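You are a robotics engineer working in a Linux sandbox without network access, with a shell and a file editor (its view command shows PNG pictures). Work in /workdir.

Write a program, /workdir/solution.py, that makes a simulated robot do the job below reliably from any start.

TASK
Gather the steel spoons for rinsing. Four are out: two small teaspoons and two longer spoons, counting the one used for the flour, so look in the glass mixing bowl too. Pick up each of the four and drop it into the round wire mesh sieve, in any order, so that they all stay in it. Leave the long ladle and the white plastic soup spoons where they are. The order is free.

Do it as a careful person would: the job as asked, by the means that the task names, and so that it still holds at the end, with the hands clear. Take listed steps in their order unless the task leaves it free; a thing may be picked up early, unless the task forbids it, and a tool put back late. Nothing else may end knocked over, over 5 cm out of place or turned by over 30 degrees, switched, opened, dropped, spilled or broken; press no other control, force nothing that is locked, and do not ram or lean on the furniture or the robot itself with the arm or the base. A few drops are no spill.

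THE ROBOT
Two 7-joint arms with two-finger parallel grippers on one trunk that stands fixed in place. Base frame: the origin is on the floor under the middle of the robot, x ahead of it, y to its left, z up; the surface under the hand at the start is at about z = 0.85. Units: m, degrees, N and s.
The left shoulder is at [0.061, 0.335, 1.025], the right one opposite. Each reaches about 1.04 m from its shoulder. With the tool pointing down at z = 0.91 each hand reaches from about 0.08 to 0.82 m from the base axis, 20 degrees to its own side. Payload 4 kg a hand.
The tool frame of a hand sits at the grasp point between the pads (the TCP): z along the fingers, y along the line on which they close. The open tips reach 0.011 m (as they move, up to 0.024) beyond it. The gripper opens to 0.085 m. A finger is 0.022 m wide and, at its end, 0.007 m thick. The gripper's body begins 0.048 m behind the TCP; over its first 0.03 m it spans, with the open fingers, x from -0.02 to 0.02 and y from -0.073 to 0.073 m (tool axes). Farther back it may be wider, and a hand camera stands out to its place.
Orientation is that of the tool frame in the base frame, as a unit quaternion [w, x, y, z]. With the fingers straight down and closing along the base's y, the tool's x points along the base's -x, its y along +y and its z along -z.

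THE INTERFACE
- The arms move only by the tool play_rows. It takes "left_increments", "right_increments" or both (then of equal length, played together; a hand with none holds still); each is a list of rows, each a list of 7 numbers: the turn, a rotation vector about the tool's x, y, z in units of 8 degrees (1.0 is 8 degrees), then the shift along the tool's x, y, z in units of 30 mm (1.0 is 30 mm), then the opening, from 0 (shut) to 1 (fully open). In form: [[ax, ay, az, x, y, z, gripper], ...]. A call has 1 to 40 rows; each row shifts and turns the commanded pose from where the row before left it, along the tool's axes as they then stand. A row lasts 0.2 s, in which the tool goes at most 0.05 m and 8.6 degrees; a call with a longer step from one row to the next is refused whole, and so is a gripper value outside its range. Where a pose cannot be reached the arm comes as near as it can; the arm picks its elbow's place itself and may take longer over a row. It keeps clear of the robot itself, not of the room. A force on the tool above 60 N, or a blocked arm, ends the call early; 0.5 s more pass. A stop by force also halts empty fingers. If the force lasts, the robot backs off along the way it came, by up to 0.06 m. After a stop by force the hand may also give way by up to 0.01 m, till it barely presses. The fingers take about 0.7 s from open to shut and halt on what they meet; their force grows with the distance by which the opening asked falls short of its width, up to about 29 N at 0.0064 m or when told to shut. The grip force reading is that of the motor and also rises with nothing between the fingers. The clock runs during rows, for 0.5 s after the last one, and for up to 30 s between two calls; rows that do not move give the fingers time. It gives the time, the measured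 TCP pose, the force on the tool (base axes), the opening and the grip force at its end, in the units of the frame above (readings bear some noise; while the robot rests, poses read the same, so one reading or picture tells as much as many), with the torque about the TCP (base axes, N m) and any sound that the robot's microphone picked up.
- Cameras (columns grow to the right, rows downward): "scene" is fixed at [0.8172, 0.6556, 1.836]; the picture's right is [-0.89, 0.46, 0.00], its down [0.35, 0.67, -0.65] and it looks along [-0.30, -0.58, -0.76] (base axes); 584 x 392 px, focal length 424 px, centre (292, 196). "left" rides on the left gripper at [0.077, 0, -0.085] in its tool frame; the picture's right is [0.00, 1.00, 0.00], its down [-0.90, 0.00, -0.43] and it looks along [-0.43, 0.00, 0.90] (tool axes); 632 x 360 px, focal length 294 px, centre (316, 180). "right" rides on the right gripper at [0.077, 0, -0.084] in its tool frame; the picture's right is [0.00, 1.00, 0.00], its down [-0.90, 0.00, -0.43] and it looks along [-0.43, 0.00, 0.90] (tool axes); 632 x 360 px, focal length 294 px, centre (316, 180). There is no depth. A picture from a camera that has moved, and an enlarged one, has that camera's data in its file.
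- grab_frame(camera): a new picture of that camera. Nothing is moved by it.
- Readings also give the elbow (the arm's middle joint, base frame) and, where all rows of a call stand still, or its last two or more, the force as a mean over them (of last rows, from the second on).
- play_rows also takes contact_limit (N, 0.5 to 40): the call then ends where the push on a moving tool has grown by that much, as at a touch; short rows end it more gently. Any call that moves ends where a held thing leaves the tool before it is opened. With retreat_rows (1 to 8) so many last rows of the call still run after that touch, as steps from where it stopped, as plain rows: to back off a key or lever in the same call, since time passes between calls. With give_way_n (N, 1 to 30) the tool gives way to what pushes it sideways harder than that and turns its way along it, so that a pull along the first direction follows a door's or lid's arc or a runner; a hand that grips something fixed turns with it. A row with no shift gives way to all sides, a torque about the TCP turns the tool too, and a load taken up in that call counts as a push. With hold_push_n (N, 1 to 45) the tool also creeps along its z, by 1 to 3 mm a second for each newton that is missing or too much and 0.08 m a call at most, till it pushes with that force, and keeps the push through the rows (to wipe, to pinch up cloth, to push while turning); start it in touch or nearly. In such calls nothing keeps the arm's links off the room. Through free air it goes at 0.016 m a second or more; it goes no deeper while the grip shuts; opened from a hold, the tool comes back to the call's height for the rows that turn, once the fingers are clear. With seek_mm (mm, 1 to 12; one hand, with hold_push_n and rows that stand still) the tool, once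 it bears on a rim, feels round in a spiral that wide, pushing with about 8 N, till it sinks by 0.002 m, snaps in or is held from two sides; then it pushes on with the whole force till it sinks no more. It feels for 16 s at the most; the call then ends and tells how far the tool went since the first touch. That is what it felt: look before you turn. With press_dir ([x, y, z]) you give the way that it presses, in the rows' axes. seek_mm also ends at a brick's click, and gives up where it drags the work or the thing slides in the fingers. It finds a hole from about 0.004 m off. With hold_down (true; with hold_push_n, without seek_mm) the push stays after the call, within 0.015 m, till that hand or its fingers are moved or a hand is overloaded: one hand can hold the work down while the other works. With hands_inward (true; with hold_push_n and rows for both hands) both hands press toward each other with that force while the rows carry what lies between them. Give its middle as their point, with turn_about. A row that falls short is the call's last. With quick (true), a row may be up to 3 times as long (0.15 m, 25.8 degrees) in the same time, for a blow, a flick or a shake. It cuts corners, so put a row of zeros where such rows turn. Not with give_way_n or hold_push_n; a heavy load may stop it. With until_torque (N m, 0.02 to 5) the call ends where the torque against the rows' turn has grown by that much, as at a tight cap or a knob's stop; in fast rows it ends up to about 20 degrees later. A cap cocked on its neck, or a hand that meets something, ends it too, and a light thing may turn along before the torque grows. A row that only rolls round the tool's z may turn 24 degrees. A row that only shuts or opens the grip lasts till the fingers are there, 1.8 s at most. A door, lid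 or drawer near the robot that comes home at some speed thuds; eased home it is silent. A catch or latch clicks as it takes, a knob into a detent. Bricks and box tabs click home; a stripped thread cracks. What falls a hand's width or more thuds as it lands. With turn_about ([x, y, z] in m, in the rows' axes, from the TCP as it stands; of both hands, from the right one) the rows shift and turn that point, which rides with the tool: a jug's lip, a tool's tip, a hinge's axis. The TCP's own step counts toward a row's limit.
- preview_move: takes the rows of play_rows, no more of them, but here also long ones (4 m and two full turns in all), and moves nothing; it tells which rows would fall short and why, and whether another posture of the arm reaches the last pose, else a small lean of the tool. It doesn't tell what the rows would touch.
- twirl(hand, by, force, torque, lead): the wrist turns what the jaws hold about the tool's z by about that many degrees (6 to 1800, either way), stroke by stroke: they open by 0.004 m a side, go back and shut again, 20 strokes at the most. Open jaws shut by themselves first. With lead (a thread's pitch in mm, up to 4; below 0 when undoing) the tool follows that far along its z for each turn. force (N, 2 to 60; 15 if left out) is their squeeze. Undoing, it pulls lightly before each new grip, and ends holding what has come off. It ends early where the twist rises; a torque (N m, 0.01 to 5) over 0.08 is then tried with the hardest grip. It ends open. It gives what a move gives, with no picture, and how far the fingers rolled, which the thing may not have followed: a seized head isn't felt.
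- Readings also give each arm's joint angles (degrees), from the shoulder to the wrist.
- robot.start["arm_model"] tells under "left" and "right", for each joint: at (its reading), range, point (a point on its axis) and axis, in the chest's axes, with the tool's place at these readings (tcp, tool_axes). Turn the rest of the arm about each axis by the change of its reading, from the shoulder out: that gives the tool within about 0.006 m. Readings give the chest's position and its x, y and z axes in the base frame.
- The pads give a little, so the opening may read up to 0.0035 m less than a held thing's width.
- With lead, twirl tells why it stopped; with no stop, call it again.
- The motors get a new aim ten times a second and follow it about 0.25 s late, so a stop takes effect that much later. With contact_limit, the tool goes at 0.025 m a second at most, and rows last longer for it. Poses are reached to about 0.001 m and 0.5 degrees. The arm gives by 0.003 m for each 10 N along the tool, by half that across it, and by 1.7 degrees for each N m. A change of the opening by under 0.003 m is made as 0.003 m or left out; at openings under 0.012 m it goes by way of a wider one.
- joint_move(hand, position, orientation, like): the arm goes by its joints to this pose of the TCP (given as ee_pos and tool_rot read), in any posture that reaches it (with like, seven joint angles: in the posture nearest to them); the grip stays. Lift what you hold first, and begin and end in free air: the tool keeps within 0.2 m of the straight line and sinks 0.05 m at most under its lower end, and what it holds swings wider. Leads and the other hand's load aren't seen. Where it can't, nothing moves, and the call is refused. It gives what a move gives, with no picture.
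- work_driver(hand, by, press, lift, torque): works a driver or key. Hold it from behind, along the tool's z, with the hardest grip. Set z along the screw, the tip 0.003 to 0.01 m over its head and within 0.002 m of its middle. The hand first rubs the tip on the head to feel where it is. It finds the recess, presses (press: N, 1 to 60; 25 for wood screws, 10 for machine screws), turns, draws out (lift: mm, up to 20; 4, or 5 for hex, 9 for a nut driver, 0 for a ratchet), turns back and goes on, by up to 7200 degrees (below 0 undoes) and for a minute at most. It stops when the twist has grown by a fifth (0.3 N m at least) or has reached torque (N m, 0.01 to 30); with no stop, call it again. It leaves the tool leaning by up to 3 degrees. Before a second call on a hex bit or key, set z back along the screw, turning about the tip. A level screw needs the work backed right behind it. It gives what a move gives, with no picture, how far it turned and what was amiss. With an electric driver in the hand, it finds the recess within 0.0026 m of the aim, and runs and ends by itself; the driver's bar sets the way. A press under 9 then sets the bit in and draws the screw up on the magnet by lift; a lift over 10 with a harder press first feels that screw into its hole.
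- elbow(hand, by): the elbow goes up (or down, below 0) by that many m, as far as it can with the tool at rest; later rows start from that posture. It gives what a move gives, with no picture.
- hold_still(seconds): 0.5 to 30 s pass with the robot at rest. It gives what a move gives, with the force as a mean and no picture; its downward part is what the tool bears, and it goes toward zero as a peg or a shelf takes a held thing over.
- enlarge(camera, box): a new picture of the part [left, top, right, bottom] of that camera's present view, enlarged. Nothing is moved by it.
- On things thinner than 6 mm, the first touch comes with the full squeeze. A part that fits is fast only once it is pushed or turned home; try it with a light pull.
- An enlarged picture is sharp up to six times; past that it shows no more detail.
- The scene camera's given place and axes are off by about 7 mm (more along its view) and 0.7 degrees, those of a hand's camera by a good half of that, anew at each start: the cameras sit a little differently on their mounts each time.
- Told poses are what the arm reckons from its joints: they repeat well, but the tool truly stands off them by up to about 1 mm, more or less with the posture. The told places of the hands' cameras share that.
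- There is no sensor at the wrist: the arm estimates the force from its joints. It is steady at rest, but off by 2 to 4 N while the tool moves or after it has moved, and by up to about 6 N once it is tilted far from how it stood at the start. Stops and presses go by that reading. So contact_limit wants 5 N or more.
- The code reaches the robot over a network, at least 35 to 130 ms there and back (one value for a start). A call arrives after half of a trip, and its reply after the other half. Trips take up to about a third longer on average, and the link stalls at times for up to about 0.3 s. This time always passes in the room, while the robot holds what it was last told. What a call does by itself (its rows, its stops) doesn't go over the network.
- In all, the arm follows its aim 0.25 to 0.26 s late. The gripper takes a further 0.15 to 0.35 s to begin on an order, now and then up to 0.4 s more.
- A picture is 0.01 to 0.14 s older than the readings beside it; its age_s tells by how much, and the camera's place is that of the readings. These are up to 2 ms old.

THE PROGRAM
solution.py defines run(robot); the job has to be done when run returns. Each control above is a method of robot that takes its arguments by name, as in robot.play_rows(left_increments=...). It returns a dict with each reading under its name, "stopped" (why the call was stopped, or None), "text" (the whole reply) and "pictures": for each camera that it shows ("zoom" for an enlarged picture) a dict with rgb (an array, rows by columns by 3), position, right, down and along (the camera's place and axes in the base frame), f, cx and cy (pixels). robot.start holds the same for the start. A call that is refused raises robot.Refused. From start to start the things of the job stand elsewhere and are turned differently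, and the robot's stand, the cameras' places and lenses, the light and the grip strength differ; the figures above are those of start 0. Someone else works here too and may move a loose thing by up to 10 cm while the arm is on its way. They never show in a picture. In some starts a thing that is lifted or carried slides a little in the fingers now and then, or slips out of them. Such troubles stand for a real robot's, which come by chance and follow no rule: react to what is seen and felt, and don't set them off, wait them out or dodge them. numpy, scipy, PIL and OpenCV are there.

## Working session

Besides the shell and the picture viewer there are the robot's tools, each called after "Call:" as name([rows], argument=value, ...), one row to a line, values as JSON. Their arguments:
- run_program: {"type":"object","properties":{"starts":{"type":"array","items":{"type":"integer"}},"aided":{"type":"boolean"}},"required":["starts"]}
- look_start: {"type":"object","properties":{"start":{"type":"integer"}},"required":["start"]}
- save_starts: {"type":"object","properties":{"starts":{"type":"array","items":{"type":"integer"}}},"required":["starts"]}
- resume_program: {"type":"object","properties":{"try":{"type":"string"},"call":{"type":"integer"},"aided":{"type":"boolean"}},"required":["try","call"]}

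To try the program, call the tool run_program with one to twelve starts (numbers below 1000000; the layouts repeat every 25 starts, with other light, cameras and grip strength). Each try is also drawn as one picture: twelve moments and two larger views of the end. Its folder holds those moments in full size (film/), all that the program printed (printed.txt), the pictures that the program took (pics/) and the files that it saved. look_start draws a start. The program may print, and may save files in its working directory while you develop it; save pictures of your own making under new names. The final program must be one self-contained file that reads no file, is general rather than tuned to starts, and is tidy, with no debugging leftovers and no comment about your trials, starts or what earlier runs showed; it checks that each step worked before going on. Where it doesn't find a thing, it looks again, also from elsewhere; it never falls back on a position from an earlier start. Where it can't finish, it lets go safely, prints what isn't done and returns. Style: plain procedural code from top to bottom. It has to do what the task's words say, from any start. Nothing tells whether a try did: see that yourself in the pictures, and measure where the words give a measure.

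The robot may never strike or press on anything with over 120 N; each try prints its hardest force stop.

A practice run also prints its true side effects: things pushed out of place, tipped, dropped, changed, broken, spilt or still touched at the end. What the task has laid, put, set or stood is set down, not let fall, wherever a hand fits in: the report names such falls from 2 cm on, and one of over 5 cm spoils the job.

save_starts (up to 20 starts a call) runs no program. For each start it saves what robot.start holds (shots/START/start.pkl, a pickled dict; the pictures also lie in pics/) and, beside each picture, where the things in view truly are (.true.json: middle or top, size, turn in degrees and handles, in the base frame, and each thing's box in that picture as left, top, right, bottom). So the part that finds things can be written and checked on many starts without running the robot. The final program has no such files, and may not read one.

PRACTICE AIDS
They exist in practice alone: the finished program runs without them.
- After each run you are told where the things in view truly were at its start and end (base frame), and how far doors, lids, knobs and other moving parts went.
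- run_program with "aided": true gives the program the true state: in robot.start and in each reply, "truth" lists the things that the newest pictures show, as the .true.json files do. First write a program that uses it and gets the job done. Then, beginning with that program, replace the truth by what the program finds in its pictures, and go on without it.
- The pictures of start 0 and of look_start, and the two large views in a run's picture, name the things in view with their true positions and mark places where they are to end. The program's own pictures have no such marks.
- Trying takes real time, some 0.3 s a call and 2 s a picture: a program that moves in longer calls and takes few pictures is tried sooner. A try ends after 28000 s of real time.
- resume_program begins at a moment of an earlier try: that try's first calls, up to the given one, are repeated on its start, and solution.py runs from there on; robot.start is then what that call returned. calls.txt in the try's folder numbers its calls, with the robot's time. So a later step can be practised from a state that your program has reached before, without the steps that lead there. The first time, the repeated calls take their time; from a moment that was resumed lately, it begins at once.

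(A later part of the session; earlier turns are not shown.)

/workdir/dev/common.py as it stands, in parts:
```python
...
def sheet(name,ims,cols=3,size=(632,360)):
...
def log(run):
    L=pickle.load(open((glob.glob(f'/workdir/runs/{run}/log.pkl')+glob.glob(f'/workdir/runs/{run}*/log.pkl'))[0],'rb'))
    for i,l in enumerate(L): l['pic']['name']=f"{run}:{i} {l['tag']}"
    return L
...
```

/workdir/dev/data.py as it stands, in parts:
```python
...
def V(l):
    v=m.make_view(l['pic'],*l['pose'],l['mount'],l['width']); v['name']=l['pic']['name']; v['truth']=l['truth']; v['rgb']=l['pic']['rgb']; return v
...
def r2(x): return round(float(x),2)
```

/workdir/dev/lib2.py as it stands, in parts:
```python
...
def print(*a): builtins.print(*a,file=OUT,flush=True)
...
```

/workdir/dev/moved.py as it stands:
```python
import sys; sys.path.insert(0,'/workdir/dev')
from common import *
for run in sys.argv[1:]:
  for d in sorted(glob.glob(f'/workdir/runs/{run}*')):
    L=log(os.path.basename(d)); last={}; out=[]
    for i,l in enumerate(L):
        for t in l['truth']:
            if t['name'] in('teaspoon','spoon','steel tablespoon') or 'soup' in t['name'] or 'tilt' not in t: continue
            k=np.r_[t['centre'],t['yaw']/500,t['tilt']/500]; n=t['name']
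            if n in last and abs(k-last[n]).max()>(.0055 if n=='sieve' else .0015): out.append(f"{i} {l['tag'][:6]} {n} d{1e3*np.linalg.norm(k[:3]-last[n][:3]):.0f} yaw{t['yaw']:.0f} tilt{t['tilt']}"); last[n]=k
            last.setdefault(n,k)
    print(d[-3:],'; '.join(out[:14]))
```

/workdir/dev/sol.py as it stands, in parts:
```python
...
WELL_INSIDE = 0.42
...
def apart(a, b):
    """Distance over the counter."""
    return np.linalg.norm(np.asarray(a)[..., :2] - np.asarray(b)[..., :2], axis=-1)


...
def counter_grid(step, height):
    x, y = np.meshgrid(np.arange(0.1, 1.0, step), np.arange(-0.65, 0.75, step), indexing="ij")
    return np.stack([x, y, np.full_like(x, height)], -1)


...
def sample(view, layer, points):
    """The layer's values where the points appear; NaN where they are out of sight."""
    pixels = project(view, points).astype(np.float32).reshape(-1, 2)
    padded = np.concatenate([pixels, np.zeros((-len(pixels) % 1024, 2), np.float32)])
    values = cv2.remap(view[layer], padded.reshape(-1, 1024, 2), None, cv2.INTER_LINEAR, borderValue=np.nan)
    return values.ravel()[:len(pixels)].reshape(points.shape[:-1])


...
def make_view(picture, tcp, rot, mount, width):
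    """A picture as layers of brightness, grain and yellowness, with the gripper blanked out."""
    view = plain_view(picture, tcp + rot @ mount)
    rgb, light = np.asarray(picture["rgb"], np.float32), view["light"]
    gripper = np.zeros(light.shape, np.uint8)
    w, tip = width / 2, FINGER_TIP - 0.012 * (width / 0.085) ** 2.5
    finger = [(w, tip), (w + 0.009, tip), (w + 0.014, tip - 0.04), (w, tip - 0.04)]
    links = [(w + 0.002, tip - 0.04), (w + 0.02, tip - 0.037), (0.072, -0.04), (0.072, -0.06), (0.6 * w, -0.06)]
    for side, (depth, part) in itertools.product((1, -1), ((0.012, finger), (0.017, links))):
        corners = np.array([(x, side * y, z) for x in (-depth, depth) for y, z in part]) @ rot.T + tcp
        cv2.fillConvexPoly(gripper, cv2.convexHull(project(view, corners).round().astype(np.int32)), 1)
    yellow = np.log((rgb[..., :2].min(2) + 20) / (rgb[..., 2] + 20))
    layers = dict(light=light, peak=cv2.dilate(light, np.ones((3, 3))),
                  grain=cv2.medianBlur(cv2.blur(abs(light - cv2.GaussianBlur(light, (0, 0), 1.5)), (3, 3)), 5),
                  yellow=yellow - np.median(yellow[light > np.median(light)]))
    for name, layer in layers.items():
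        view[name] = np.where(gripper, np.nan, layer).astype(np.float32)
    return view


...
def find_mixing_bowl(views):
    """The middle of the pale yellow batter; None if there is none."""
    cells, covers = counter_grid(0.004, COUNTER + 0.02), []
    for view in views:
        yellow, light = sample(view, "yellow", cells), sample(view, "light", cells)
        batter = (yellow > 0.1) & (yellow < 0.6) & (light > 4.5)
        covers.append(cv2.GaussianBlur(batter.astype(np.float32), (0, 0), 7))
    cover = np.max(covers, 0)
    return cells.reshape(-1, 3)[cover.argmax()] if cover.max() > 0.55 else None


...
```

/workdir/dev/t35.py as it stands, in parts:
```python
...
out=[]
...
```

View /workdir/runs/027_start163/film.png

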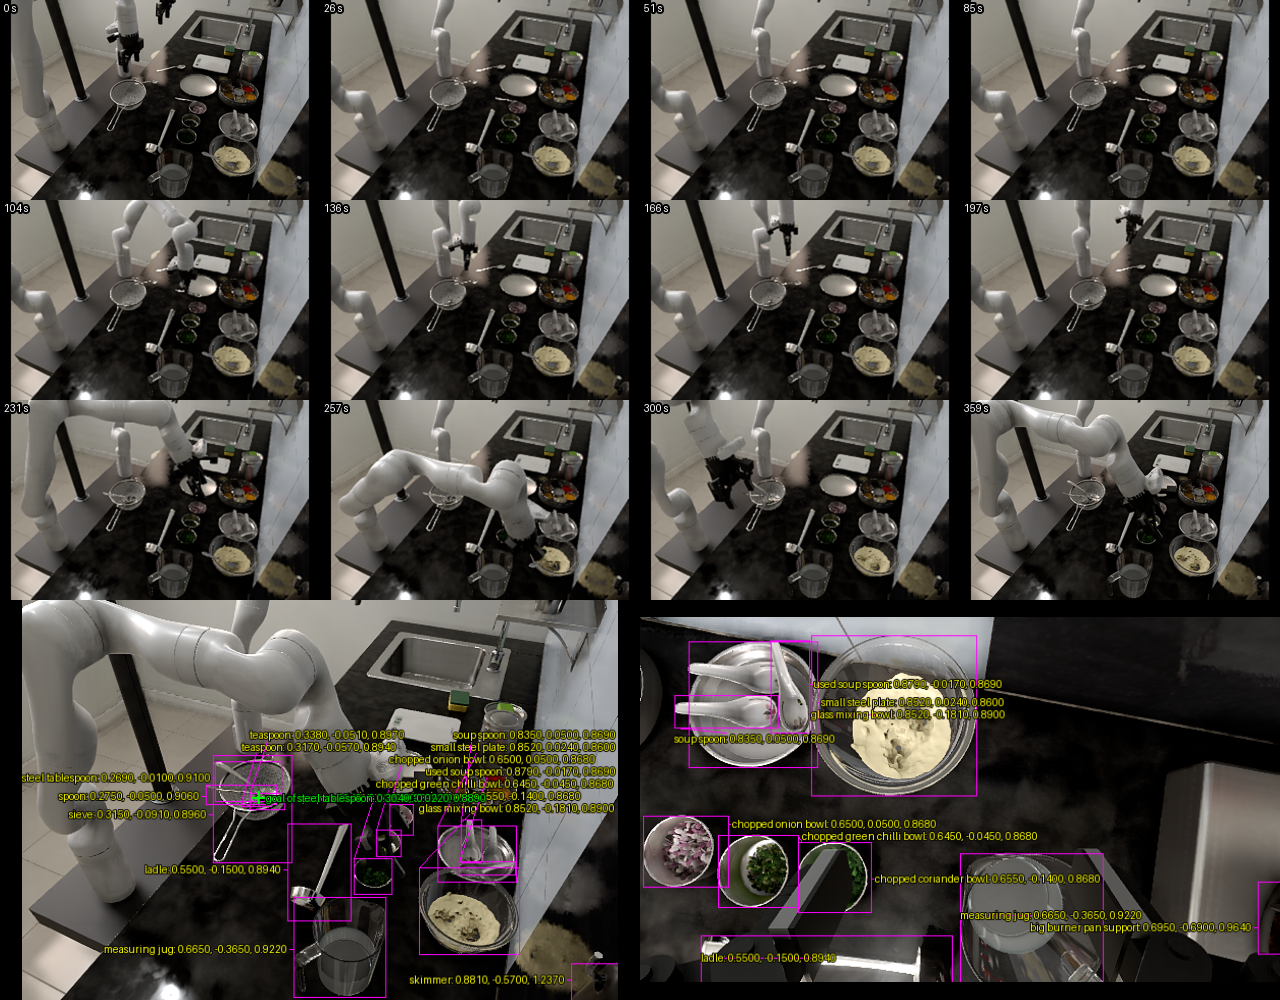

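```bash
cd /workdir; cut -c1-170 runs/027_start177/trace.txt | grep -vE "^\s+[lr] (move|travel).* t [0-9.]+\s*$" | head -120; python3 dev/moved.py 027_start177
```

```text
  = camera_mount [0.0759 -0.0020 -0.0803]
  = camera_mount [0.0784 -0.0001 -0.0912]
> survey
    r set_fingers 1.000  w 0.0852 t 17.5  
    look 0
    r set_fingers 1.000  w 0.0852 t 20.0  
    look 1
    r set_fingers 1.000  w 0.0852 t 22.4  
    look 2
    l set_fingers 1.000  w 0.0852 t 29.2  
    look 3
    l set_fingers 1.000  w 0.0852 t 32.1  
    look 4
    l set_fingers 1.000  w 0.0852 t 34.2  
    look 5
  = find_sieve [0.4299 0.0104 0.9316 269.9 -6.1]
  = find_mixing_bowl [0.2480 0.5340 0.8700]
    l set_fingers 1.000  w 0.0852 t 41.6  
    look 6
    l set_fingers 1.000  w 0.0852 t 44.5  
    look 7
    r set_fingers 1.000  w 0.0852 t 53.1  
    look 8
    r set_fingers 1.000  w 0.0852 t 56.4  
    look 9
  = survey True
  = outside_sieve ()
> look_in_bowl
    l set_fingers 1.000  w 0.0852 t 90.0  
    look 10 tea[0.44, 0.17, 0.857]0/0 sie[0.43, -0.05, 0.896]-90/0 tea[0.63, 0.11, 0.857]0/0 spo[0.433, 0.358, 0.859]-140/0 ste[0.868, -0.217, 0.905]-152/20
    l set_fingers 1.000  w 0.0852 t 101.4  
    look 11 tea[0.44, 0.17, 0.857]0/0 sie[0.43, -0.05, 0.896]-90/0 tea[0.63, 0.11, 0.857]0/0 spo[0.433, 0.358, 0.859]-140/0 ste[0.868, -0.217, 0.905]-152/20
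  = find_mixing_bowl [0.2280 0.5580 0.8700]
  = spot_standing <flour spoonS [0.1624 0.4456 0.9472 267.7 40.6] 0.23>
  = look_in_bowl None
> survey
    r set_fingers 1.000  w 0.0852 t 112.5  
    look 12
    r set_fingers 1.000  w 0.0852 t 115.1  
    look 13
    r set_fingers 1.000  w 0.0852 t 117.5  
    look 14
    l set_fingers 1.000  w 0.0852 t 124.3  
    look 15
    l set_fingers 1.000  w 0.0852 t 127.0  
    look 16
    l set_fingers 1.000  w 0.0852 t 128.9  
    look 17
  = find_sieve [0.4302 0.0104 0.9313 269.8 -6.3]
  = find_mixing_bowl [0.9000 -0.1660 0.8700]
    l set_fingers 1.000  w 0.0852 t 137.0  
    look 18
    l set_fingers 1.000  w 0.0852 t 139.9  
    look 19
    r set_fingers 1.000  w 0.0852 t 148.6  
    look 20
    r set_fingers 1.000  w 0.0852 t 151.9  
    look 21
  = survey True
  = outside_sieve (<long spoon [0.4422 0.3616 0.8628 39.7 0.0] 0.99>, <teaspoon [0.6234 0.1060 0.8593 179.5 0.0] 0.99>, <teaspoon [0.4322 0.1676 0.8593 180.3 0.0] 0.98>, 
> look_over
    l set_fingers 1.000  w 0.0852 t 188.8  
    look 22 tea[0.44, 0.17, 0.857]0/0 sie[0.43, -0.05, 0.896]-90/0 tea[0.63, 0.11, 0.857]0/0 spo[0.433, 0.358, 0.859]-140/0 ste[0.868, -0.217, 0.905]-152/20
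  = follow [0.4286 0.0134 0.9313 273.1 -6.3] 0.98 
  = outside_sieve (<teaspoon [0.6205 0.1098 0.8593 179.7 0.0] 0.97>)
  = look_over <teaspoon [0.6205 0.1098 0.8593 179.7 0.0] 0.97>
  = choose_grip (0.000, 0, 0)
> pick_up
    l set_fingers 0.270  w 0.0232 t 193.5  
    look 23 tea[0.44, 0.17, 0.857]0/0 sie[0.43, -0.05, 0.896]-90/0 tea[0.63, 0.11, 0.857]0/0 spo[0.433, 0.358, 0.859]-140/0 ste[0.868, -0.217, 0.905]-152/20
  = refit <teaspoon [0.6221 0.1097 0.8593 180.0 0.0] 0.93>
    look 24 tea[0.44, 0.17, 0.857]0/0 sie[0.43, -0.05, 0.896]-90/0 tea[0.63, 0.11, 0.857]0/0 spo[0.433, 0.358, 0.859]-140/0 ste[0.868, -0.217, 0.905]-152/20
  = refit <teaspoon [0.6224 0.1099 0.8593 180.2 0.0] 0.95>
    l set_fingers 0.000  w 0.0072 t 199.4  
  = pick_up [0.0000 0.0000 -0.0162 0.0 0.0]
> slide_clear
  = slide_clear None
> lift
    look 25 tea[0.44, 0.17, 0.857]0/0 sie[0.43, -0.05, 0.896]-90/0 tea[0.601, 0.118, 0.916]-1/0 spo[0.433, 0.358, 0.859]-140/0 ste[0.868, -0.217, 0.905]-152/20
  = fit_in_hand [0.0000 0.0000 -0.0162 0.0 0.0]
    look 26 tea[0.44, 0.17, 0.857]0/0 sie[0.43, -0.05, 0.896]-90/0 tea[0.601, 0.118, 1.011]-1/0 spo[0.433, 0.358, 0.859]-140/0 ste[0.868, -0.217, 0.905]-152/20
  = fit_in_hand [0.0000 0.0000 -0.0162 0.0 0.0]
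  = lift [0.0000 0.0000 -0.0162 0.0 0.0]
> lower_into_sieve
  = choose_drop -11.186
    look 27 tea[0.44, 0.17, 0.857]0/0 sie[0.43, -0.05, 0.896]-90/0 tea[0.417, 0.016, 1.046]167/35 spo[0.433, 0.358, 0.859]-140/0 ste[0.868, -0.217, 0.905]-152/20
  = follow [0.4292 0.0104 0.9313 269.7 -6.3] 0.76 
  = fit_in_hand [0.0000 0.0000 -0.0162 0.0 0.0]
    look 28 tea[0.44, 0.17, 0.857]0/0 sie[0.43, -0.05, 0.896]-90/0 tea[0.447, 0.007, 0.996]167/35 spo[0.433, 0.358, 0.859]-140/0 ste[0.868, -0.217, 0.905]-152/20
  = follow [0.4292 0.0105 0.9313 269.7 -6.3] 0.84 
  = fit_in_hand [0.0000 0.0000 -0.0162 0.0 0.0]
    look 29 tea[0.44, 0.17, 0.857]0/0 sie[0.43, -0.05, 0.896]-90/0 tea[0.457, 0.006, 0.931]167/35 spo[0.433, 0.358, 0.859]-140/0 ste[0.868, -0.217, 0.905]-152/20
  = follow [0.4284 0.0108 0.9313 270.2 -6.3] 0.89 
  = lower_into_sieve True
    l set_fingers 0.350  w 0.03 t 216.6  
  = fetch True
> look_over
    l set_fingers 1.000  w 0.0852 t 232.4  
    look 30 tea[0.44, 0.17, 0.857]0/0 sie[0.43, -0.05, 0.896]-90/0 tea[0.451, -0.004, 0.893]-179/37 spo[0.433, 0.358, 0.859]-140/0 ste[0.868, -0.217, 0.905]-152/20
  = follow [0.4274 0.0141 0.9313 269.3 -6.3] 0.30 FAIL
> refind_sieve
    l set_fingers 1.000  w 0.0852 t 240.9  
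    look 31 tea[0.44, 0.17, 0.857]0/0 sie[0.43, -0.05, 0.896]-90/0 tea[0.451, -0.004, 0.893]-179/37 spo[0.433, 0.358, 0.859]-140/0 ste[0.868, -0.217, 0.905]-152/20
    l set_fingers 1.000  w 0.0852 t 243.1  
    look 32 tea[0.44, 0.17, 0.857]0/0 sie[0.43, -0.05, 0.896]-90/0 tea[0.451, -0.004, 0.893]-179/37 spo[0.433, 0.358, 0.859]-140/0 ste[0.868, -0.217, 0.905]-152/20
  = find_sieve [0.4290 0.0104 0.9307 269.8 -5.8]
  = refind_sieve True
  = outside_sieve (<long spoon [0.4398 0.3643 0.8628 40.1 0.0] 0.99>, <teaspoon [0.4308 0.1697 0.8593 179.7 0.0] 0.98>)
  = look_over <teaspoon [0.4308 0.1697 0.8593 179.7 0.0] 0.98>
  = choose_grip (0.010, -25, 0)
> pick_up
    l set_fingers 0.270  w 0.0228 t 255.5  
    look 33 tea[0.44, 0.17, 0.857]0/0 sie[0.43, -0.05, 0.896]-90/0 tea[0.451, -0.004, 0.893]-179/37 spo[0.433, 0.358, 0.859]-140/0 ste[0.868, -0.217, 0.905]-152/20
  = refit <teaspoon [0.4312 0.1696 0.8593 180.0 0.0] 0.90>
    look 34 tea[0.44, 0.17, 0.857]0/0 sie[0.43, -0.05, 0.896]-90/0 tea[0.451, -0.004, 0.893]-179/37 spo[0.433, 0.358, 0.859]-140/0 ste[0.868, -0.217, 0.905]-152/20
  = refit <teaspoon [0.4315 0.1697 0.8593 180.2 0.0] 0.81>
    l set_fingers 0.000  w 0.0076 t 261.2  
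  = pick_up [-0.0100 0.0000 -0.0252 0.0 25.0]
> slide_clear
  = slide_clear None
177 67 survey sieve d2 yaw-90 tilt3
```

```bash
cd /workdir; cat dev/debug.py; cat dev/force.py; cat dev/common.py; cat dev/data.py
```

```text
# ======== debug wrapper (development only)
import pickle as _pk, time as _tm
_OUT=open('trace.txt','w'); _LOG=[]; _TAG=['']
def _p(*a): print(*a,file=_OUT,flush=True)
def _f(x):
    if isinstance(x,dict) and 'model' in x: return f"<{x['model']['name']}{'S' if x['model']['standing'] else ''} {_f(x['pose'])} {x['mark']:.2f}>"
    if isinstance(x,np.ndarray): return '['+' '.join(f'{v:.4f}' if abs(v)<2 and i<3 else f'{v:.1f}' for i,v in enumerate(x.ravel()[:7]))+']'
    if isinstance(x,(list,tuple)): return '('+', '.join(_f(v) for v in x[:8])+')'
    if isinstance(x,(float,np.floating)): return f'{x:.3f}'
    if isinstance(x,dict): return '{}'
    return str(x)
def _wrap(name,tag=False,show=True):
    fn=globals()[name]
    def w(*a,**k):
        if tag: _TAG.append(name); _p('>',name)
        try: r=fn(*a,**k)
        finally:
            if tag: _TAG.pop()
        if show: _p('  =',name,_f(r))
        return r
    globals()[name]=w
for _n in ('survey','look_over','look_in_bowl','refind_sieve','pick_up','lift','lower_into_sieve','put_back','tip_off','sweep_out','slide_clear'): _wrap(_n,True)
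for _n in ('camera_mount','find_sieve','find_mixing_bowl','spot_standing','outside_sieve','choose_grip','choose_drop','choose_sweep','refit','fit_in_hand','flour_load','fetch'): _wrap(_n)
def _mv(name):
    fn=globals()[name]
    def w(job,hand,*a,**k):
        r=fn(job,hand,*a,**k); d=job['reading']
        bad=r is not None and not r
        _p('   ',hand[0],name,_f(a[0]),(round(yaw_and_lean(a[1])[0]) if len(a)>1 else ''),'w',d[hand+'_gripper_width'],'t',d['clock'],d.get('heard','') or '',
           f"FAIL at {_f(measured(job,hand)[0])} {d['stopped']} {np.round(d[hand+'_joint angles']).astype(int).tolist()} {d[hand+'_contact_force']}" if bad else '')
        return r
    globals()[name]=w
for _n in ('move','travel','set_fingers'): _mv(_n)
def look(job,hand):
    r=job['robot'].grab_frame(camera=hand); pic=r['pictures'][hand]; T=r.get('truth',[])
    _LOG.append(dict(tag=_TAG[-1],hand=hand,pic=pic,truth=T,pose=measured(job,hand),width=finger_gap(job,hand),mount=job['mount'][hand]))
    _p('    look',len(_LOG)-1,*([f"{t['name'][:3]}{t['centre']}{t['yaw']:.0f}/{t['tilt']}" for t in T if t['name'] in ('teaspoon','spoon','steel tablespoon','sieve')] if _TAG[-1]!='survey' else []))
    return make_view(pic,*measured(job,hand),job['mount'][hand],finger_gap(job,hand))
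_fs=follow_sieve
def follow_sieve(job,view):
    p=fit_sieve([view],job['sieve'],[.008,.008,0,3,0]); rim=sieve_match([view],[p])[0]; r=_fs(job,view); _p('  = follow',_f(p),f'{rim:.2f}','' if r>.36 else 'FAIL'); return r
_run=run
def run(robot):
    try: _run(robot)
    finally: _pk.dump(_LOG,open('log.pkl','wb'))


# ======== practice harness: let the spoon go at a random moment of some carries
_rng=np.random.default_rng(); _LEFT=[3]; _ARM=[None]
_pick=pick_up
def pick_up(job,hand,spoon,grip):
    r=_pick(job,hand,spoon,grip); _ARM[0]=None
    if r is not None and _LEFT[0]>0 and _rng.random()<0.6: _ARM[0]=int(_rng.choice([1,2,2]))
    return r
_move=move
def move(job,hand,position,rot,**k):
    if _ARM[0] is not None and holding(job,hand):
        if _ARM[0]==0:
            _ARM[0]=None; _LEFT[0]-=1
            rows=rows_to(job,hand,position,within_reach(hand,position,rot))[:38]; n=int(_rng.integers(0,max(1,len(rows)-2)))
            rows=rows[:n+4]
            for r in rows[n:]: r[6]=0.3
            job['reading']=job['robot'].play_rows(**{hand+'_increments':rows+[[0,0,0,0,0,0,0.3]]})
            job['reading']=job['robot'].play_rows(**{hand+'_increments':[[0,0,0,0,0,0,0.0]]})
            job['aim'][hand]=measured(job,hand); _p('!! FORCED SLIP at',_f(job['aim'][hand][0]))
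            return False
        _ARM[0]-=1
    return _move(job,hand,position,rot,**k)
import pickle, json, numpy as np, cv2
def load(s): return pickle.load(open(f'/workdir/shots/{s}/start.pkl','rb'))
def truth(s):
    out={}
    for c in ('scene','left','right'):
        for t in json.load(open(f'/workdir/shots/{s}/pics/000_{c}.true.json'))['things']:
            out[(t['name'],tuple(t['centre']))]=t
    return list(out.values())
def save(n,rgb): cv2.imwrite(f'/workdir/out/{n}.png',np.ascontiguousarray(rgb[...,::-1]) if rgb.ndim==3 else rgb)
def ray(p,u,v):
    d=np.array(p['along'])+np.array(p['right'])*(u-p['cx'])/p['f']+np.array(p['down'])*(v-p['cy'])/p['f']
    return np.array(p['position']),d/np.linalg.norm(d)
def tri(rays):
    A=np.zeros((3,3));b=np.zeros(3)
    for o,d in rays:
        M=np.eye(3)-np.outer(d,d);A+=M;b+=M@o
    x=np.linalg.solve(A,b)
    return x,[float(np.linalg.norm(np.cross(x-o,d))) for o,d in rays]
import glob, os
def pic(path):
    p=json.load(open(path[:-4]+'.json')); p={k:(np.array(v) if isinstance(v,list) else v) for k,v in p.items()}
    p['rgb']=cv2.imread(path)[...,::-1].copy(); p['name']=path; return p
def pics(run,pat='*'): return [pic(f) for f in sorted(glob.glob(f'/workdir/runs/{run}*/pics/{pat}.png'))]
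def sheet(name,ims,cols=3,size=(632,360)):
    out=[]
    for im in ims:
        if isinstance(im,dict):
            lab=os.path.basename(im.get('name','')); im=im['rgb']
        else: lab=''
        if im.ndim==2: im=np.dstack([im]*3)
        k=min(size[0]/im.shape[1],size[1]/im.shape[0])
        if abs(k-1)>1e-3: im=cv2.resize(im,(int(im.shape[1]*k),int(im.shape[0]*k)),interpolation=cv2.INTER_AREA)
        c=np.zeros((size[1],size[0],3),np.uint8); c[:im.shape[0],:im.shape[1]]=im
        cv2.putText(c,lab,(3,12),0,0.45,(255,255,0),1); out.append(c)
    while len(out)%cols: out.append(out[0]*0)
    save(name,np.vstack([np.hstack(out[i:i+cols]) for i in range(0,len(out),cols)]))
def proj(p,X):
    d=np.asarray(X,float)-p['position']; z=d@p['along']
    return np.stack([p['cx']+p['f']*(d@p['right'])/z,p['cy']+p['f']*(d@p['down'])/z],-1)
def named(run): return {os.path.basename(p['name'])[:-4]:p for p in pics(run)}
def log(run):
    L=pickle.load(open((glob.glob(f'/workdir/runs/{run}/log.pkl')+glob.glob(f'/workdir/runs/{run}*/log.pkl'))[0],'rb'))
    for i,l in enumerate(L): l['pic']['name']=f"{run}:{i} {l['tag']}"
    return L
from scipy.spatial.transform import Rotation as Rot
def tcp(d,h):
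    w,x,y,z=d[h+'_tool_rot']; return np.array(d[h+'_ee_pos']),Rot.from_quat([x,y,z,w]).as_matrix()
import sys; sys.path.insert(0,'/workdir/dev')
from common import *
import sol as m, time
from sol import wrap
RUNS=[os.path.basename(d) for d in sorted(glob.glob('/workdir/runs/008_*'))]
def V(l):
    v=m.make_view(l['pic'],*l['pose'],l['mount'],l['width']); v['name']=l['pic']['name']; v['truth']=l['truth']; v['rgb']=l['pic']['rgb']; return v
def draw(v,items,gain=.7):
    im=(255*(v['rgb']/255.)**gain).astype(np.uint8).copy()
    for pts,col,lab in items:
        uv=m.project(v,pts)
        for u,w in uv:
            if 0<=u<630 and 0<=w<358: im[int(round(w)):int(round(w))+2,int(round(u)):int(round(u))+2]=col
        if lab: cv2.putText(im,lab,tuple(int(a) for a in np.clip(uv.mean(0)+[8,0],10,[590,350])),0,.45,col,1)
    return dict(rgb=im,name=v.get('name',''))
def tpose(t):
    if t['name']=='sieve': return np.r_[(np.array(t['centre'])-.062*m.heading(t['yaw']))[:2],.93,t['yaw'],-6.5]
    if t['name']=='steel tablespoon':
        if t['centre'][2]>.88: return np.r_[np.array(t['centre'])+[-.0545,-.0255,.0455],205,42]
        return np.r_[(np.array(t['centre'])+.007*m.heading(t['yaw']))[:2],.864,t['yaw'],0]
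    M=m.LYING[t['name']=='spoon']; return np.r_[(np.array(t['centre'])-(.008 if t['name']=='teaspoon' else .0095)*m.heading(t['yaw']))[:2],.85+M['height'],t['yaw']+180,0]
def tmodel(t): return {'teaspoon':m.LYING[0],'spoon':m.LYING[1],'steel tablespoon':m.STANDING if t['centre'][2]>.88 else m.LYING[2]}[t['name']]
SP=('teaspoon','spoon','steel tablespoon')
def r2(x): return round(float(x),2)
```

```bash
cd /workdir/dev; cat > t60.py <<'EOF'
from data import *
L=log('027_start177')
sheet('a',[L[i]['pic'] for i in (0,1,3,5,10,12)],cols=2)
EOF
python3 t60.py
```

```text
(no output)
```

View /workdir/out/a.png

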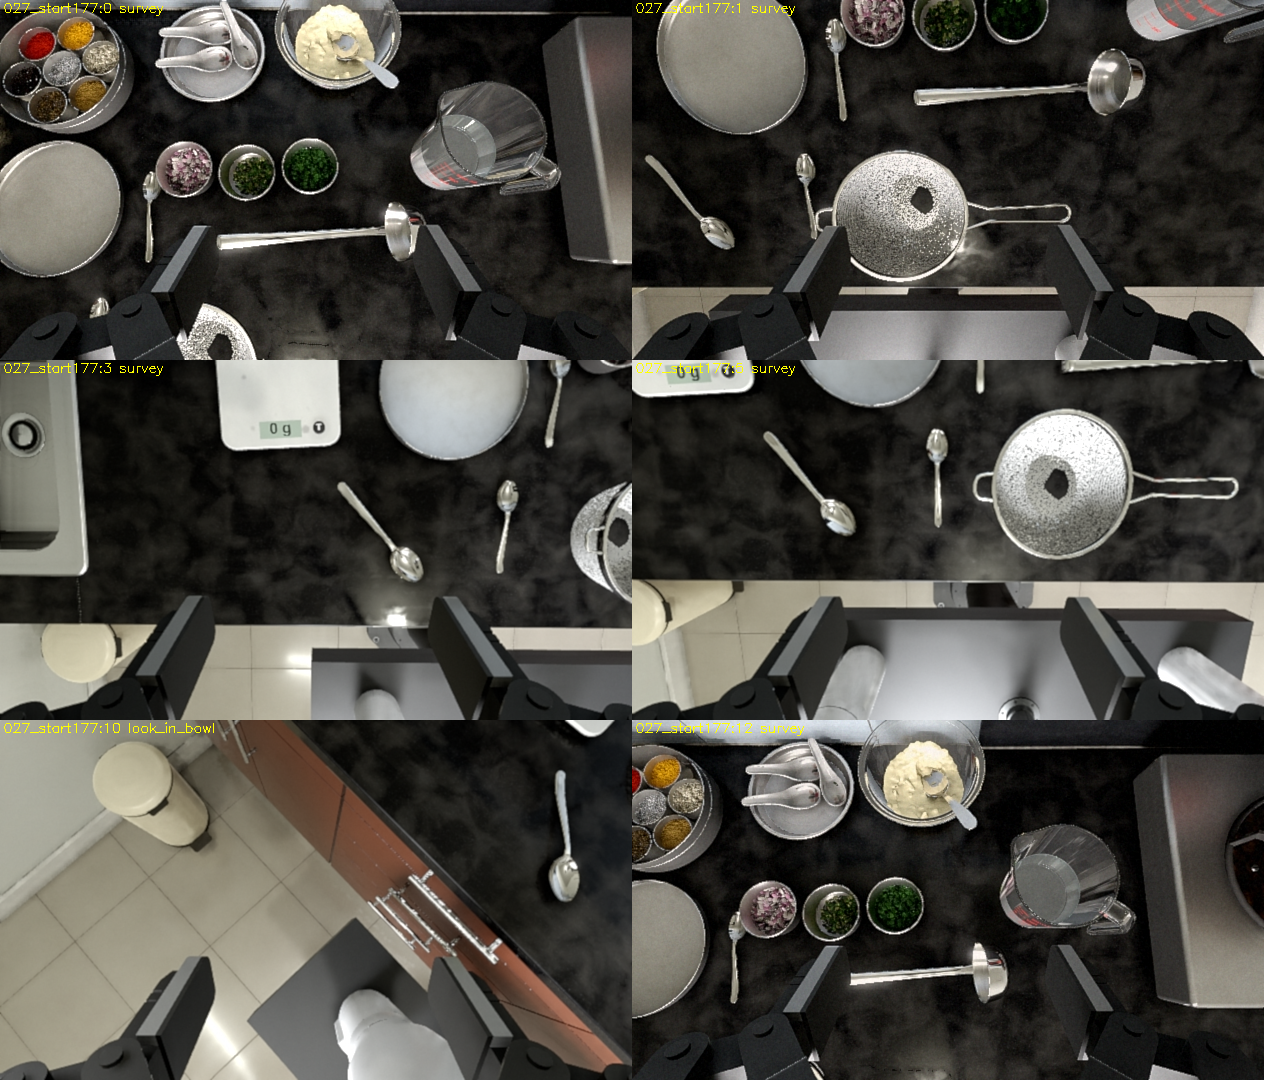

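```bash
cd /workdir/dev; cat > t61.py <<'EOF'
from data import *
import collections
rows=[]
for d in sorted(glob.glob('/workdir/runs/02[0-7]_*')):
    r=os.path.basename(d)
    if not os.path.exists(d+'/log.pkl'): continue
    L=log(r)
    # survey groups
    i=0
    while i<len(L):
        if L[i]['tag']=='survey' and i+5<len(L) and all(l['tag']=='survey' for l in L[i:i+6]):
            vs=[V(l) for l in L[i:i+6]]
            T=[t for l in L for t in l['truth'] if t['name']=='glass mixing bowl']
            if T:
                c=np.array(T[0]['centre'])
                cells,covers=m.counter_grid(0.004,m.COUNTER+0.02),[]
                for view in vs:
                    yellow,light=m.sample(view,'yellow',cells),m.sample(view,'light',cells)
                    b=(yellow>.1)&(yellow<.6)&(light>4.5)
                    covers.append(cv2.GaussianBlur(b.astype(np.float32),(0,0),7))
                cover=np.max(covers,0); dist=m.apart(cells,c)
                tr=cover[dist<.06].max(); f=np.where((dist>.12)&(cells[...,0]>.42),cover,0); f0=np.where((dist>.12),cover,0)
                k=np.unravel_index(f.argmax(),f.shape)
                rows.append((r,i,tr,f.max(),cells[k][:2].round(2),f0.max()))
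            i+=10
        else: i+=1
print(len(rows))
print('lowest true'); [print(' ',r[0],r[1],r2(r[2]),r2(r[3])) for r in sorted(rows,key=lambda r:r[2])[:6]]
print('highest false'); [print(' ',r[0],r[1],r2(r[2]),r2(r[3]),r[4]) for r in sorted(rows,key=lambda r:-r[3])[:6]]
print('highest false anywhere'); [print(' ',r[0],r[1],r2(r[2]),r2(r[5])) for r in sorted(rows,key=lambda r:-r[5])[:8]]
EOF
python3 t61.py
```

```text
75
lowest true
  027_start177 67 0.68 0.27
  023_start102 45 0.69 0.27
  023_start102 0 0.73 0.25
  025_start106 43 0.75 0.3
  023_start119 43 0.76 0.27
  027_start181 43 0.78 0.27
highest false
  023_start117 69 0.88 0.71 [0.8  0.75]
  020_start83 113 0.83 0.71 [0.79 0.73]
  020_start83 69 0.83 0.71 [0.8  0.72]
  026_start158 87 0.94 0.7 [0.79 0.75]
  025_start158 113 0.94 0.7 [0.79 0.75]
  025_start158 141 0.94 0.69 [0.79 0.75]
highest false anywhere
  027_start177 67 0.68 0.86
  027_start177 0 0.78 0.83
  023_start117 69 0.88 0.71
  020_start83 113 0.83 0.71
  020_start83 69 0.83 0.71
  026_start158 87 0.94 0.7
  025_start158 113 0.94 0.7
  025_start158 141 0.94 0.69
```

```bash
cd /workdir; cut -c1-190 runs/027_start177/trace.txt | sed -n '/pick_up \[-0.0100 0.0000 -0.0252/,/fetch True/p' | sed 's/sie\[[^]]*\][-0-9/]* //; s/ste\[.*//; s/spo\[.*//' | head -70
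```

```text
  = pick_up [-0.0100 0.0000 -0.0252 0.0 25.0]
> slide_clear
  = slide_clear None
> lift
    l move [0.4034 0.1696 0.9310] -180 w 0.0 t 262.4  FAIL at [0.4029 0.1699 0.9314] stopped in row 2 (left hand): the held thing left the tool; the commanded pose is now the measured one [2
  = lift None
    l move [0.4029 0.1699 1.0800] -180 w 0.0 t 264.0  
  = fetch False
> look_over
    l travel [0.4124 0.1275 1.0800] -180 w 0.0 t 266.6  
    l set_fingers 1.000  w 0.0848 t 268.4  
    look 35 tea[0.412, 0.172, 0.857]0/5 tea[0.451, -0.004, 0.893]-179/37 
  = follow [0.4282 0.0123 0.9307 269.4 -5.8] 0.74 
  = outside_sieve (<long spoon [0.4403 0.3652 0.8628 39.8 0.0] 0.99>, <teaspoon [0.4028 0.1729 0.8593 180.3 0.0] 0.97>)
  = look_over <teaspoon [0.4028 0.1729 0.8593 180.3 0.0] 0.97>
  = choose_grip (0.020, -5, 0)
> pick_up
    l set_fingers 0.270  w 0.0232 t 272.1  
    l move [0.3723 0.1727 0.9760] -180 w 0.0232 t 273.5  
    look 36 tea[0.412, 0.172, 0.857]0/5 tea[0.451, -0.004, 0.893]-179/37 
  = refit <teaspoon [0.4045 0.1723 0.8593 179.9 0.0] 0.97>
    l move [0.3800 0.1723 0.9063] 180 w 0.0232 t 274.7  
    look 37 tea[0.412, 0.172, 0.857]0/5 tea[0.451, -0.004, 0.893]-179/37 
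  = refit <teaspoon [0.4045 0.1722 0.8593 180.6 0.0] 0.86>
    l move [0.3826 0.1720 0.8764] -179 w 0.0232 t 276.7  
    l set_fingers 0.000  w 0.0079 t 278.3  
  = pick_up [-0.0203 0.0000 -0.0189 0.0 5.0]
> slide_clear
    l move [0.3956 0.2203 0.8794] -179 w 0.0 t 281.4  FAIL at [0.3842 0.1735 0.8813] stopped in row 1 (left hand): the force on the tool changed by as much as was asked; the commanded pose n
  = slide_clear None
    l set_fingers 0.270  w 0.0228 t 282.7  
    l move [0.3803 0.1737 0.9211] -180 w 0.0228 t 283.8  
    l move [0.3803 0.1737 1.0800] -180 w 0.0228 t 285.2  
  = fetch False
> look_over
    l travel [0.4120 0.2075 1.0800] -180 w 0.0228 t 286.8  
    l set_fingers 1.000  w 0.0852 t 288.3  
    look 38 tea[0.414, 0.174, 0.857]6/18 tea[0.451, -0.004, 0.893]-179/37 
  = follow [0.4273 0.0142 0.9307 269.1 -5.8] 0.30 FAIL
> refind_sieve
    l travel [0.4792 0.1007 1.2000] -41 w 0.0852 t 296.8  
    l set_fingers 1.000  w 0.0852 t 296.8  
    look 39 tea[0.414, 0.174, 0.857]6/18 tea[0.451, -0.004, 0.893]-179/37 
    l travel [0.3472 -0.0496 1.2000] -41 w 0.0852 t 299.0  
    l set_fingers 1.000  w 0.0852 t 299.0  
    look 40 tea[0.414, 0.174, 0.857]6/18 tea[0.451, -0.004, 0.893]-179/37 
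  = find_sieve [0.4289 0.0103 0.9307 269.8 -5.8]
  = refind_sieve True
  = outside_sieve (<long spoon [0.4398 0.3649 0.8628 40.1 0.0] 0.99>, <teaspoon [0.4044 0.1733 0.8593 185.3 0.0] 0.97>)
  = look_over <teaspoon [0.4044 0.1733 0.8593 185.3 0.0] 0.97>
  = choose_grip (0.020, -5, 0)
> pick_up
    l travel [0.3826 0.1713 1.0800] -175 w 0.0852 t 311.2  
    l set_fingers 0.270  w 0.0228 t 313.0  
    l move [0.3739 0.1705 0.9760] -175 w 0.0228 t 314.2  
    look 41 tea[0.414, 0.174, 0.857]6/18 tea[0.451, -0.004, 0.893]-179/37 
  = refit <teaspoon [0.4045 0.1730 0.8593 185.3 0.0] 0.93>
    l move [0.3802 0.1707 0.9063] -175 w 0.0228 t 315.4  
    look 42 tea[0.414, 0.174, 0.857]6/18 tea[0.451, -0.004, 0.893]-179/37 
  = refit <teaspoon [0.4060 0.1726 0.8593 184.7 0.0] 0.73>
    l move [0.3842 0.1708 0.8764] -175 w 0.0228 t 317.5  
    l set_fingers 0.000  w 0.0029 t 318.9  
  = pick_up [-0.0203 0.0000 -0.0189 0.0 5.0]
> slide_clear
  = slide_clear None
> lift
    l move [0.3825 0.1707 0.9313] -175 w 0.0029 t 320.1  
    look 43 tea[0.413, 0.177, 0.914]15/92 tea[0.451, -0.004, 0.893]-179/37 
  = fit_in_hand [-0.0203 0.0000 -0.0189 0.0 5.0]
    l move [0.4200 0.1707 1.0299] -175 w 0.0029 t 321.6  
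```

```bash
cd /workdir/dev; cat > t62.py <<'EOF'
from data import *
ims=[]
for r,i in (('023_start117',69),('020_start83',113),('027_start177',67)):
    L=log(r)
    for k in ((3,4) if r!='027_start177' else (0,1)):
        v=V(L[i+k]); b=(v['yellow']>.1)&(v['yellow']<.6)&(v['light']>4.5)
        im=v['rgb'].copy(); e=b^cv2.erode(b.astype(np.uint8),np.ones((3,3))).astype(bool); im[e]=(255,0,255)
        ims.append(dict(rgb=im,name=v['name']))
sheet('a',ims,cols=2)
EOF
python3 t62.py
```

```text
(no output)
```

View /workdir/out/a.png

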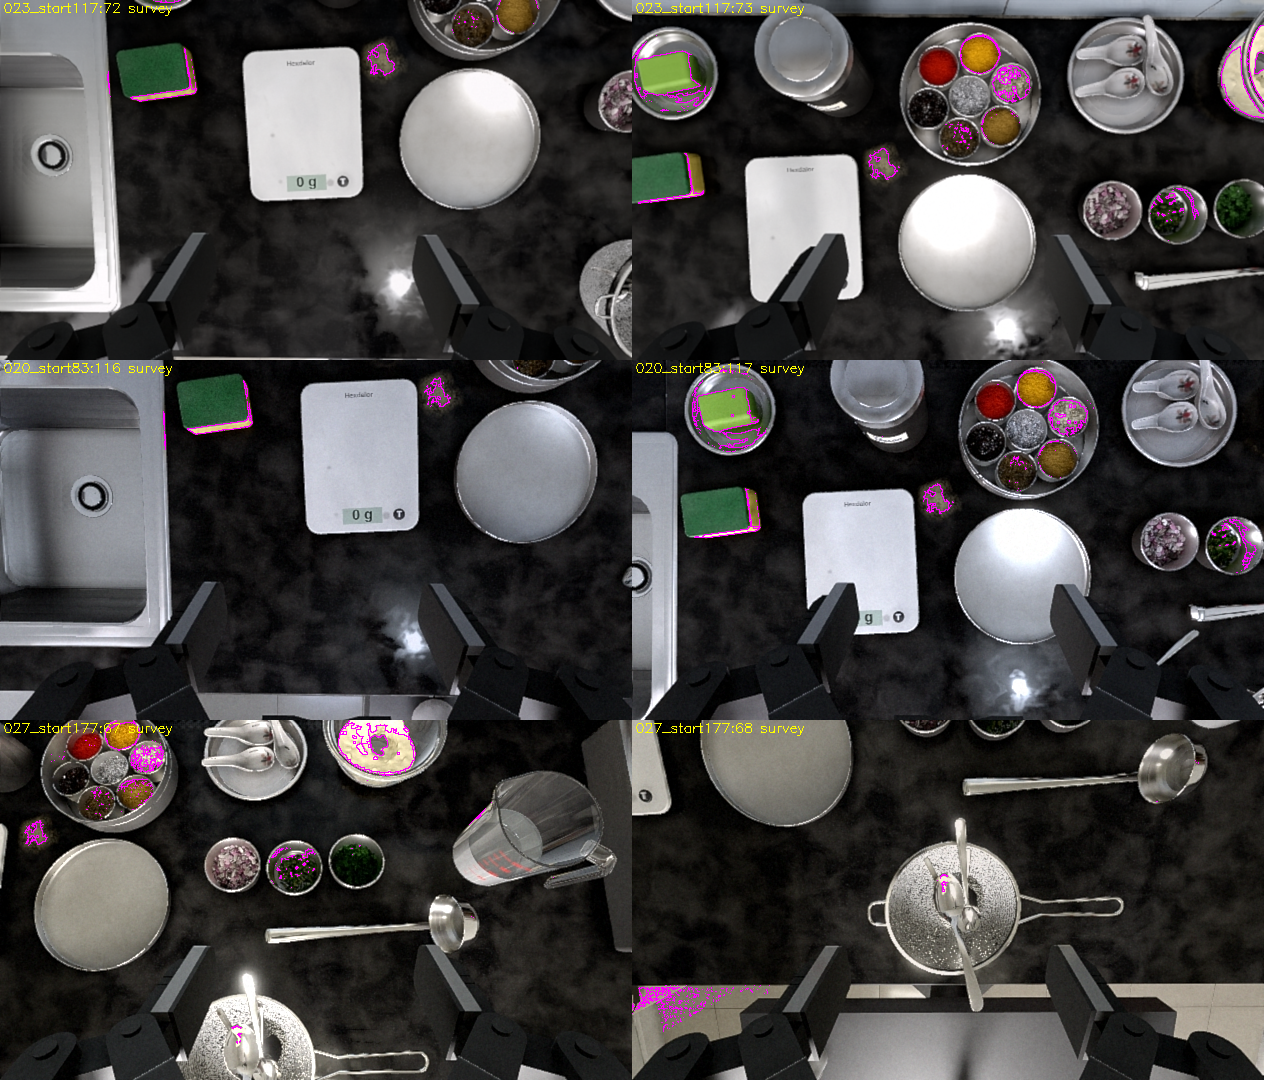

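```bash
cd /workdir/dev; python3 - <<'EOF'
s=open('sol.py').read()
old='''    yellow = np.log((rgb[..., :2].min(2) + 20) / (rgb[..., 2] + 20))
    layers = dict(light=light, peak=cv2.dilate(light, np.ones((3, 3))),
                  grain=cv2.medianBlur(cv2.blur(abs(light - cv2.GaussianBlur(light, (0, 0), 1.5)), (3, 3)), 5),
                  yellow=yellow - np.median(yellow[light > np.median(light)]))
'''
new='''    layers = dict(light=light, peak=cv2.dilate(light, np.ones((3, 3))),
                  grain=cv2.medianBlur(cv2.blur(abs(light - cv2.GaussianBlur(light, (0, 0), 1.5)), (3, 3)), 5))
    red, green, blue = np.log(rgb + 20).transpose(2, 0, 1)
    for name, tint in (("yellow", np.minimum(red, green) - blue), ("green", green - red)):
        layers[name] = tint - np.median(tint[light > np.median(light)])
'''
assert old in s; s=s.replace(old,new)
s=s.replace('"""A picture as layers of brightness, grain and yellowness, with the gripper blanked out."""','"""A picture as layers of brightness, grain and tints, with the gripper blanked out."""')
old='''        yellow, light = sample(view, "yellow", cells), sample(view, "light", cells)
        batter = (yellow > 0.1) & (yellow < 0.6) & (light > 4.5)
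'''
new='''        yellow, green, light = (sample(view, layer, cells) for layer in ("yellow", "green", "light"))
        batter = (yellow > 0.1) & (yellow < 0.6) & (green < 0.1) & (light > 4.5) & (cells[..., 0] > WELL_INSIDE)
'''
assert old in s; s=s.replace(old,new)
s=s.replace('"""The middle of the pale yellow batter; None if there is none."""','"""The middle of the pale yellow batter, well in from the counter\'s front edge; None if there is none."""')
open('sol.py','w').write(s)
t=open('t61.py').read()
t=t.replace("b=(yellow>.1)&(yellow<.6)&(light>4.5)","b=(yellow>.1)&(yellow<.6)&(light>4.5)&(m.sample(view,'green',cells)<.1)&(cells[...,0]>.42)")
open('t61.py','w').write(t)
EOF
python3 t61.py
```

```text
75
lowest true
  027_start177 67 0.68 0.27
  023_start102 45 0.69 0.26
  023_start102 0 0.73 0.25
  025_start106 43 0.75 0.23
  023_start119 43 0.76 0.27
  027_start181 43 0.78 0.27
highest false
  023_start117 69 0.88 0.45 [0.78 0.21]
  027_start191 0 0.83 0.43 [0.84 0.16]
  023_start117 56 0.84 0.43 [0.78 0.21]
  023_start117 0 0.85 0.42 [0.78 0.21]
  023_start117 44 0.87 0.41 [0.78 0.21]
  027_start191 50 0.83 0.4 [0.84 0.16]
highest false anywhere
  023_start117 69 0.88 0.45
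  027_start191 0 0.83 0.43
  023_start117 56 0.84 0.43
  023_start117 0 0.85 0.42
  023_start117 44 0.87 0.41
  027_start191 50 0.83 0.4
  020_start83 69 0.83 0.4
  027_start167 0 0.86 0.4
```

```bash
cd /workdir; cat dev/sol.py dev/debug.py dev/force.py > solution.py; python -m py_compile solution.py && echo ok
```

```text
ok
```

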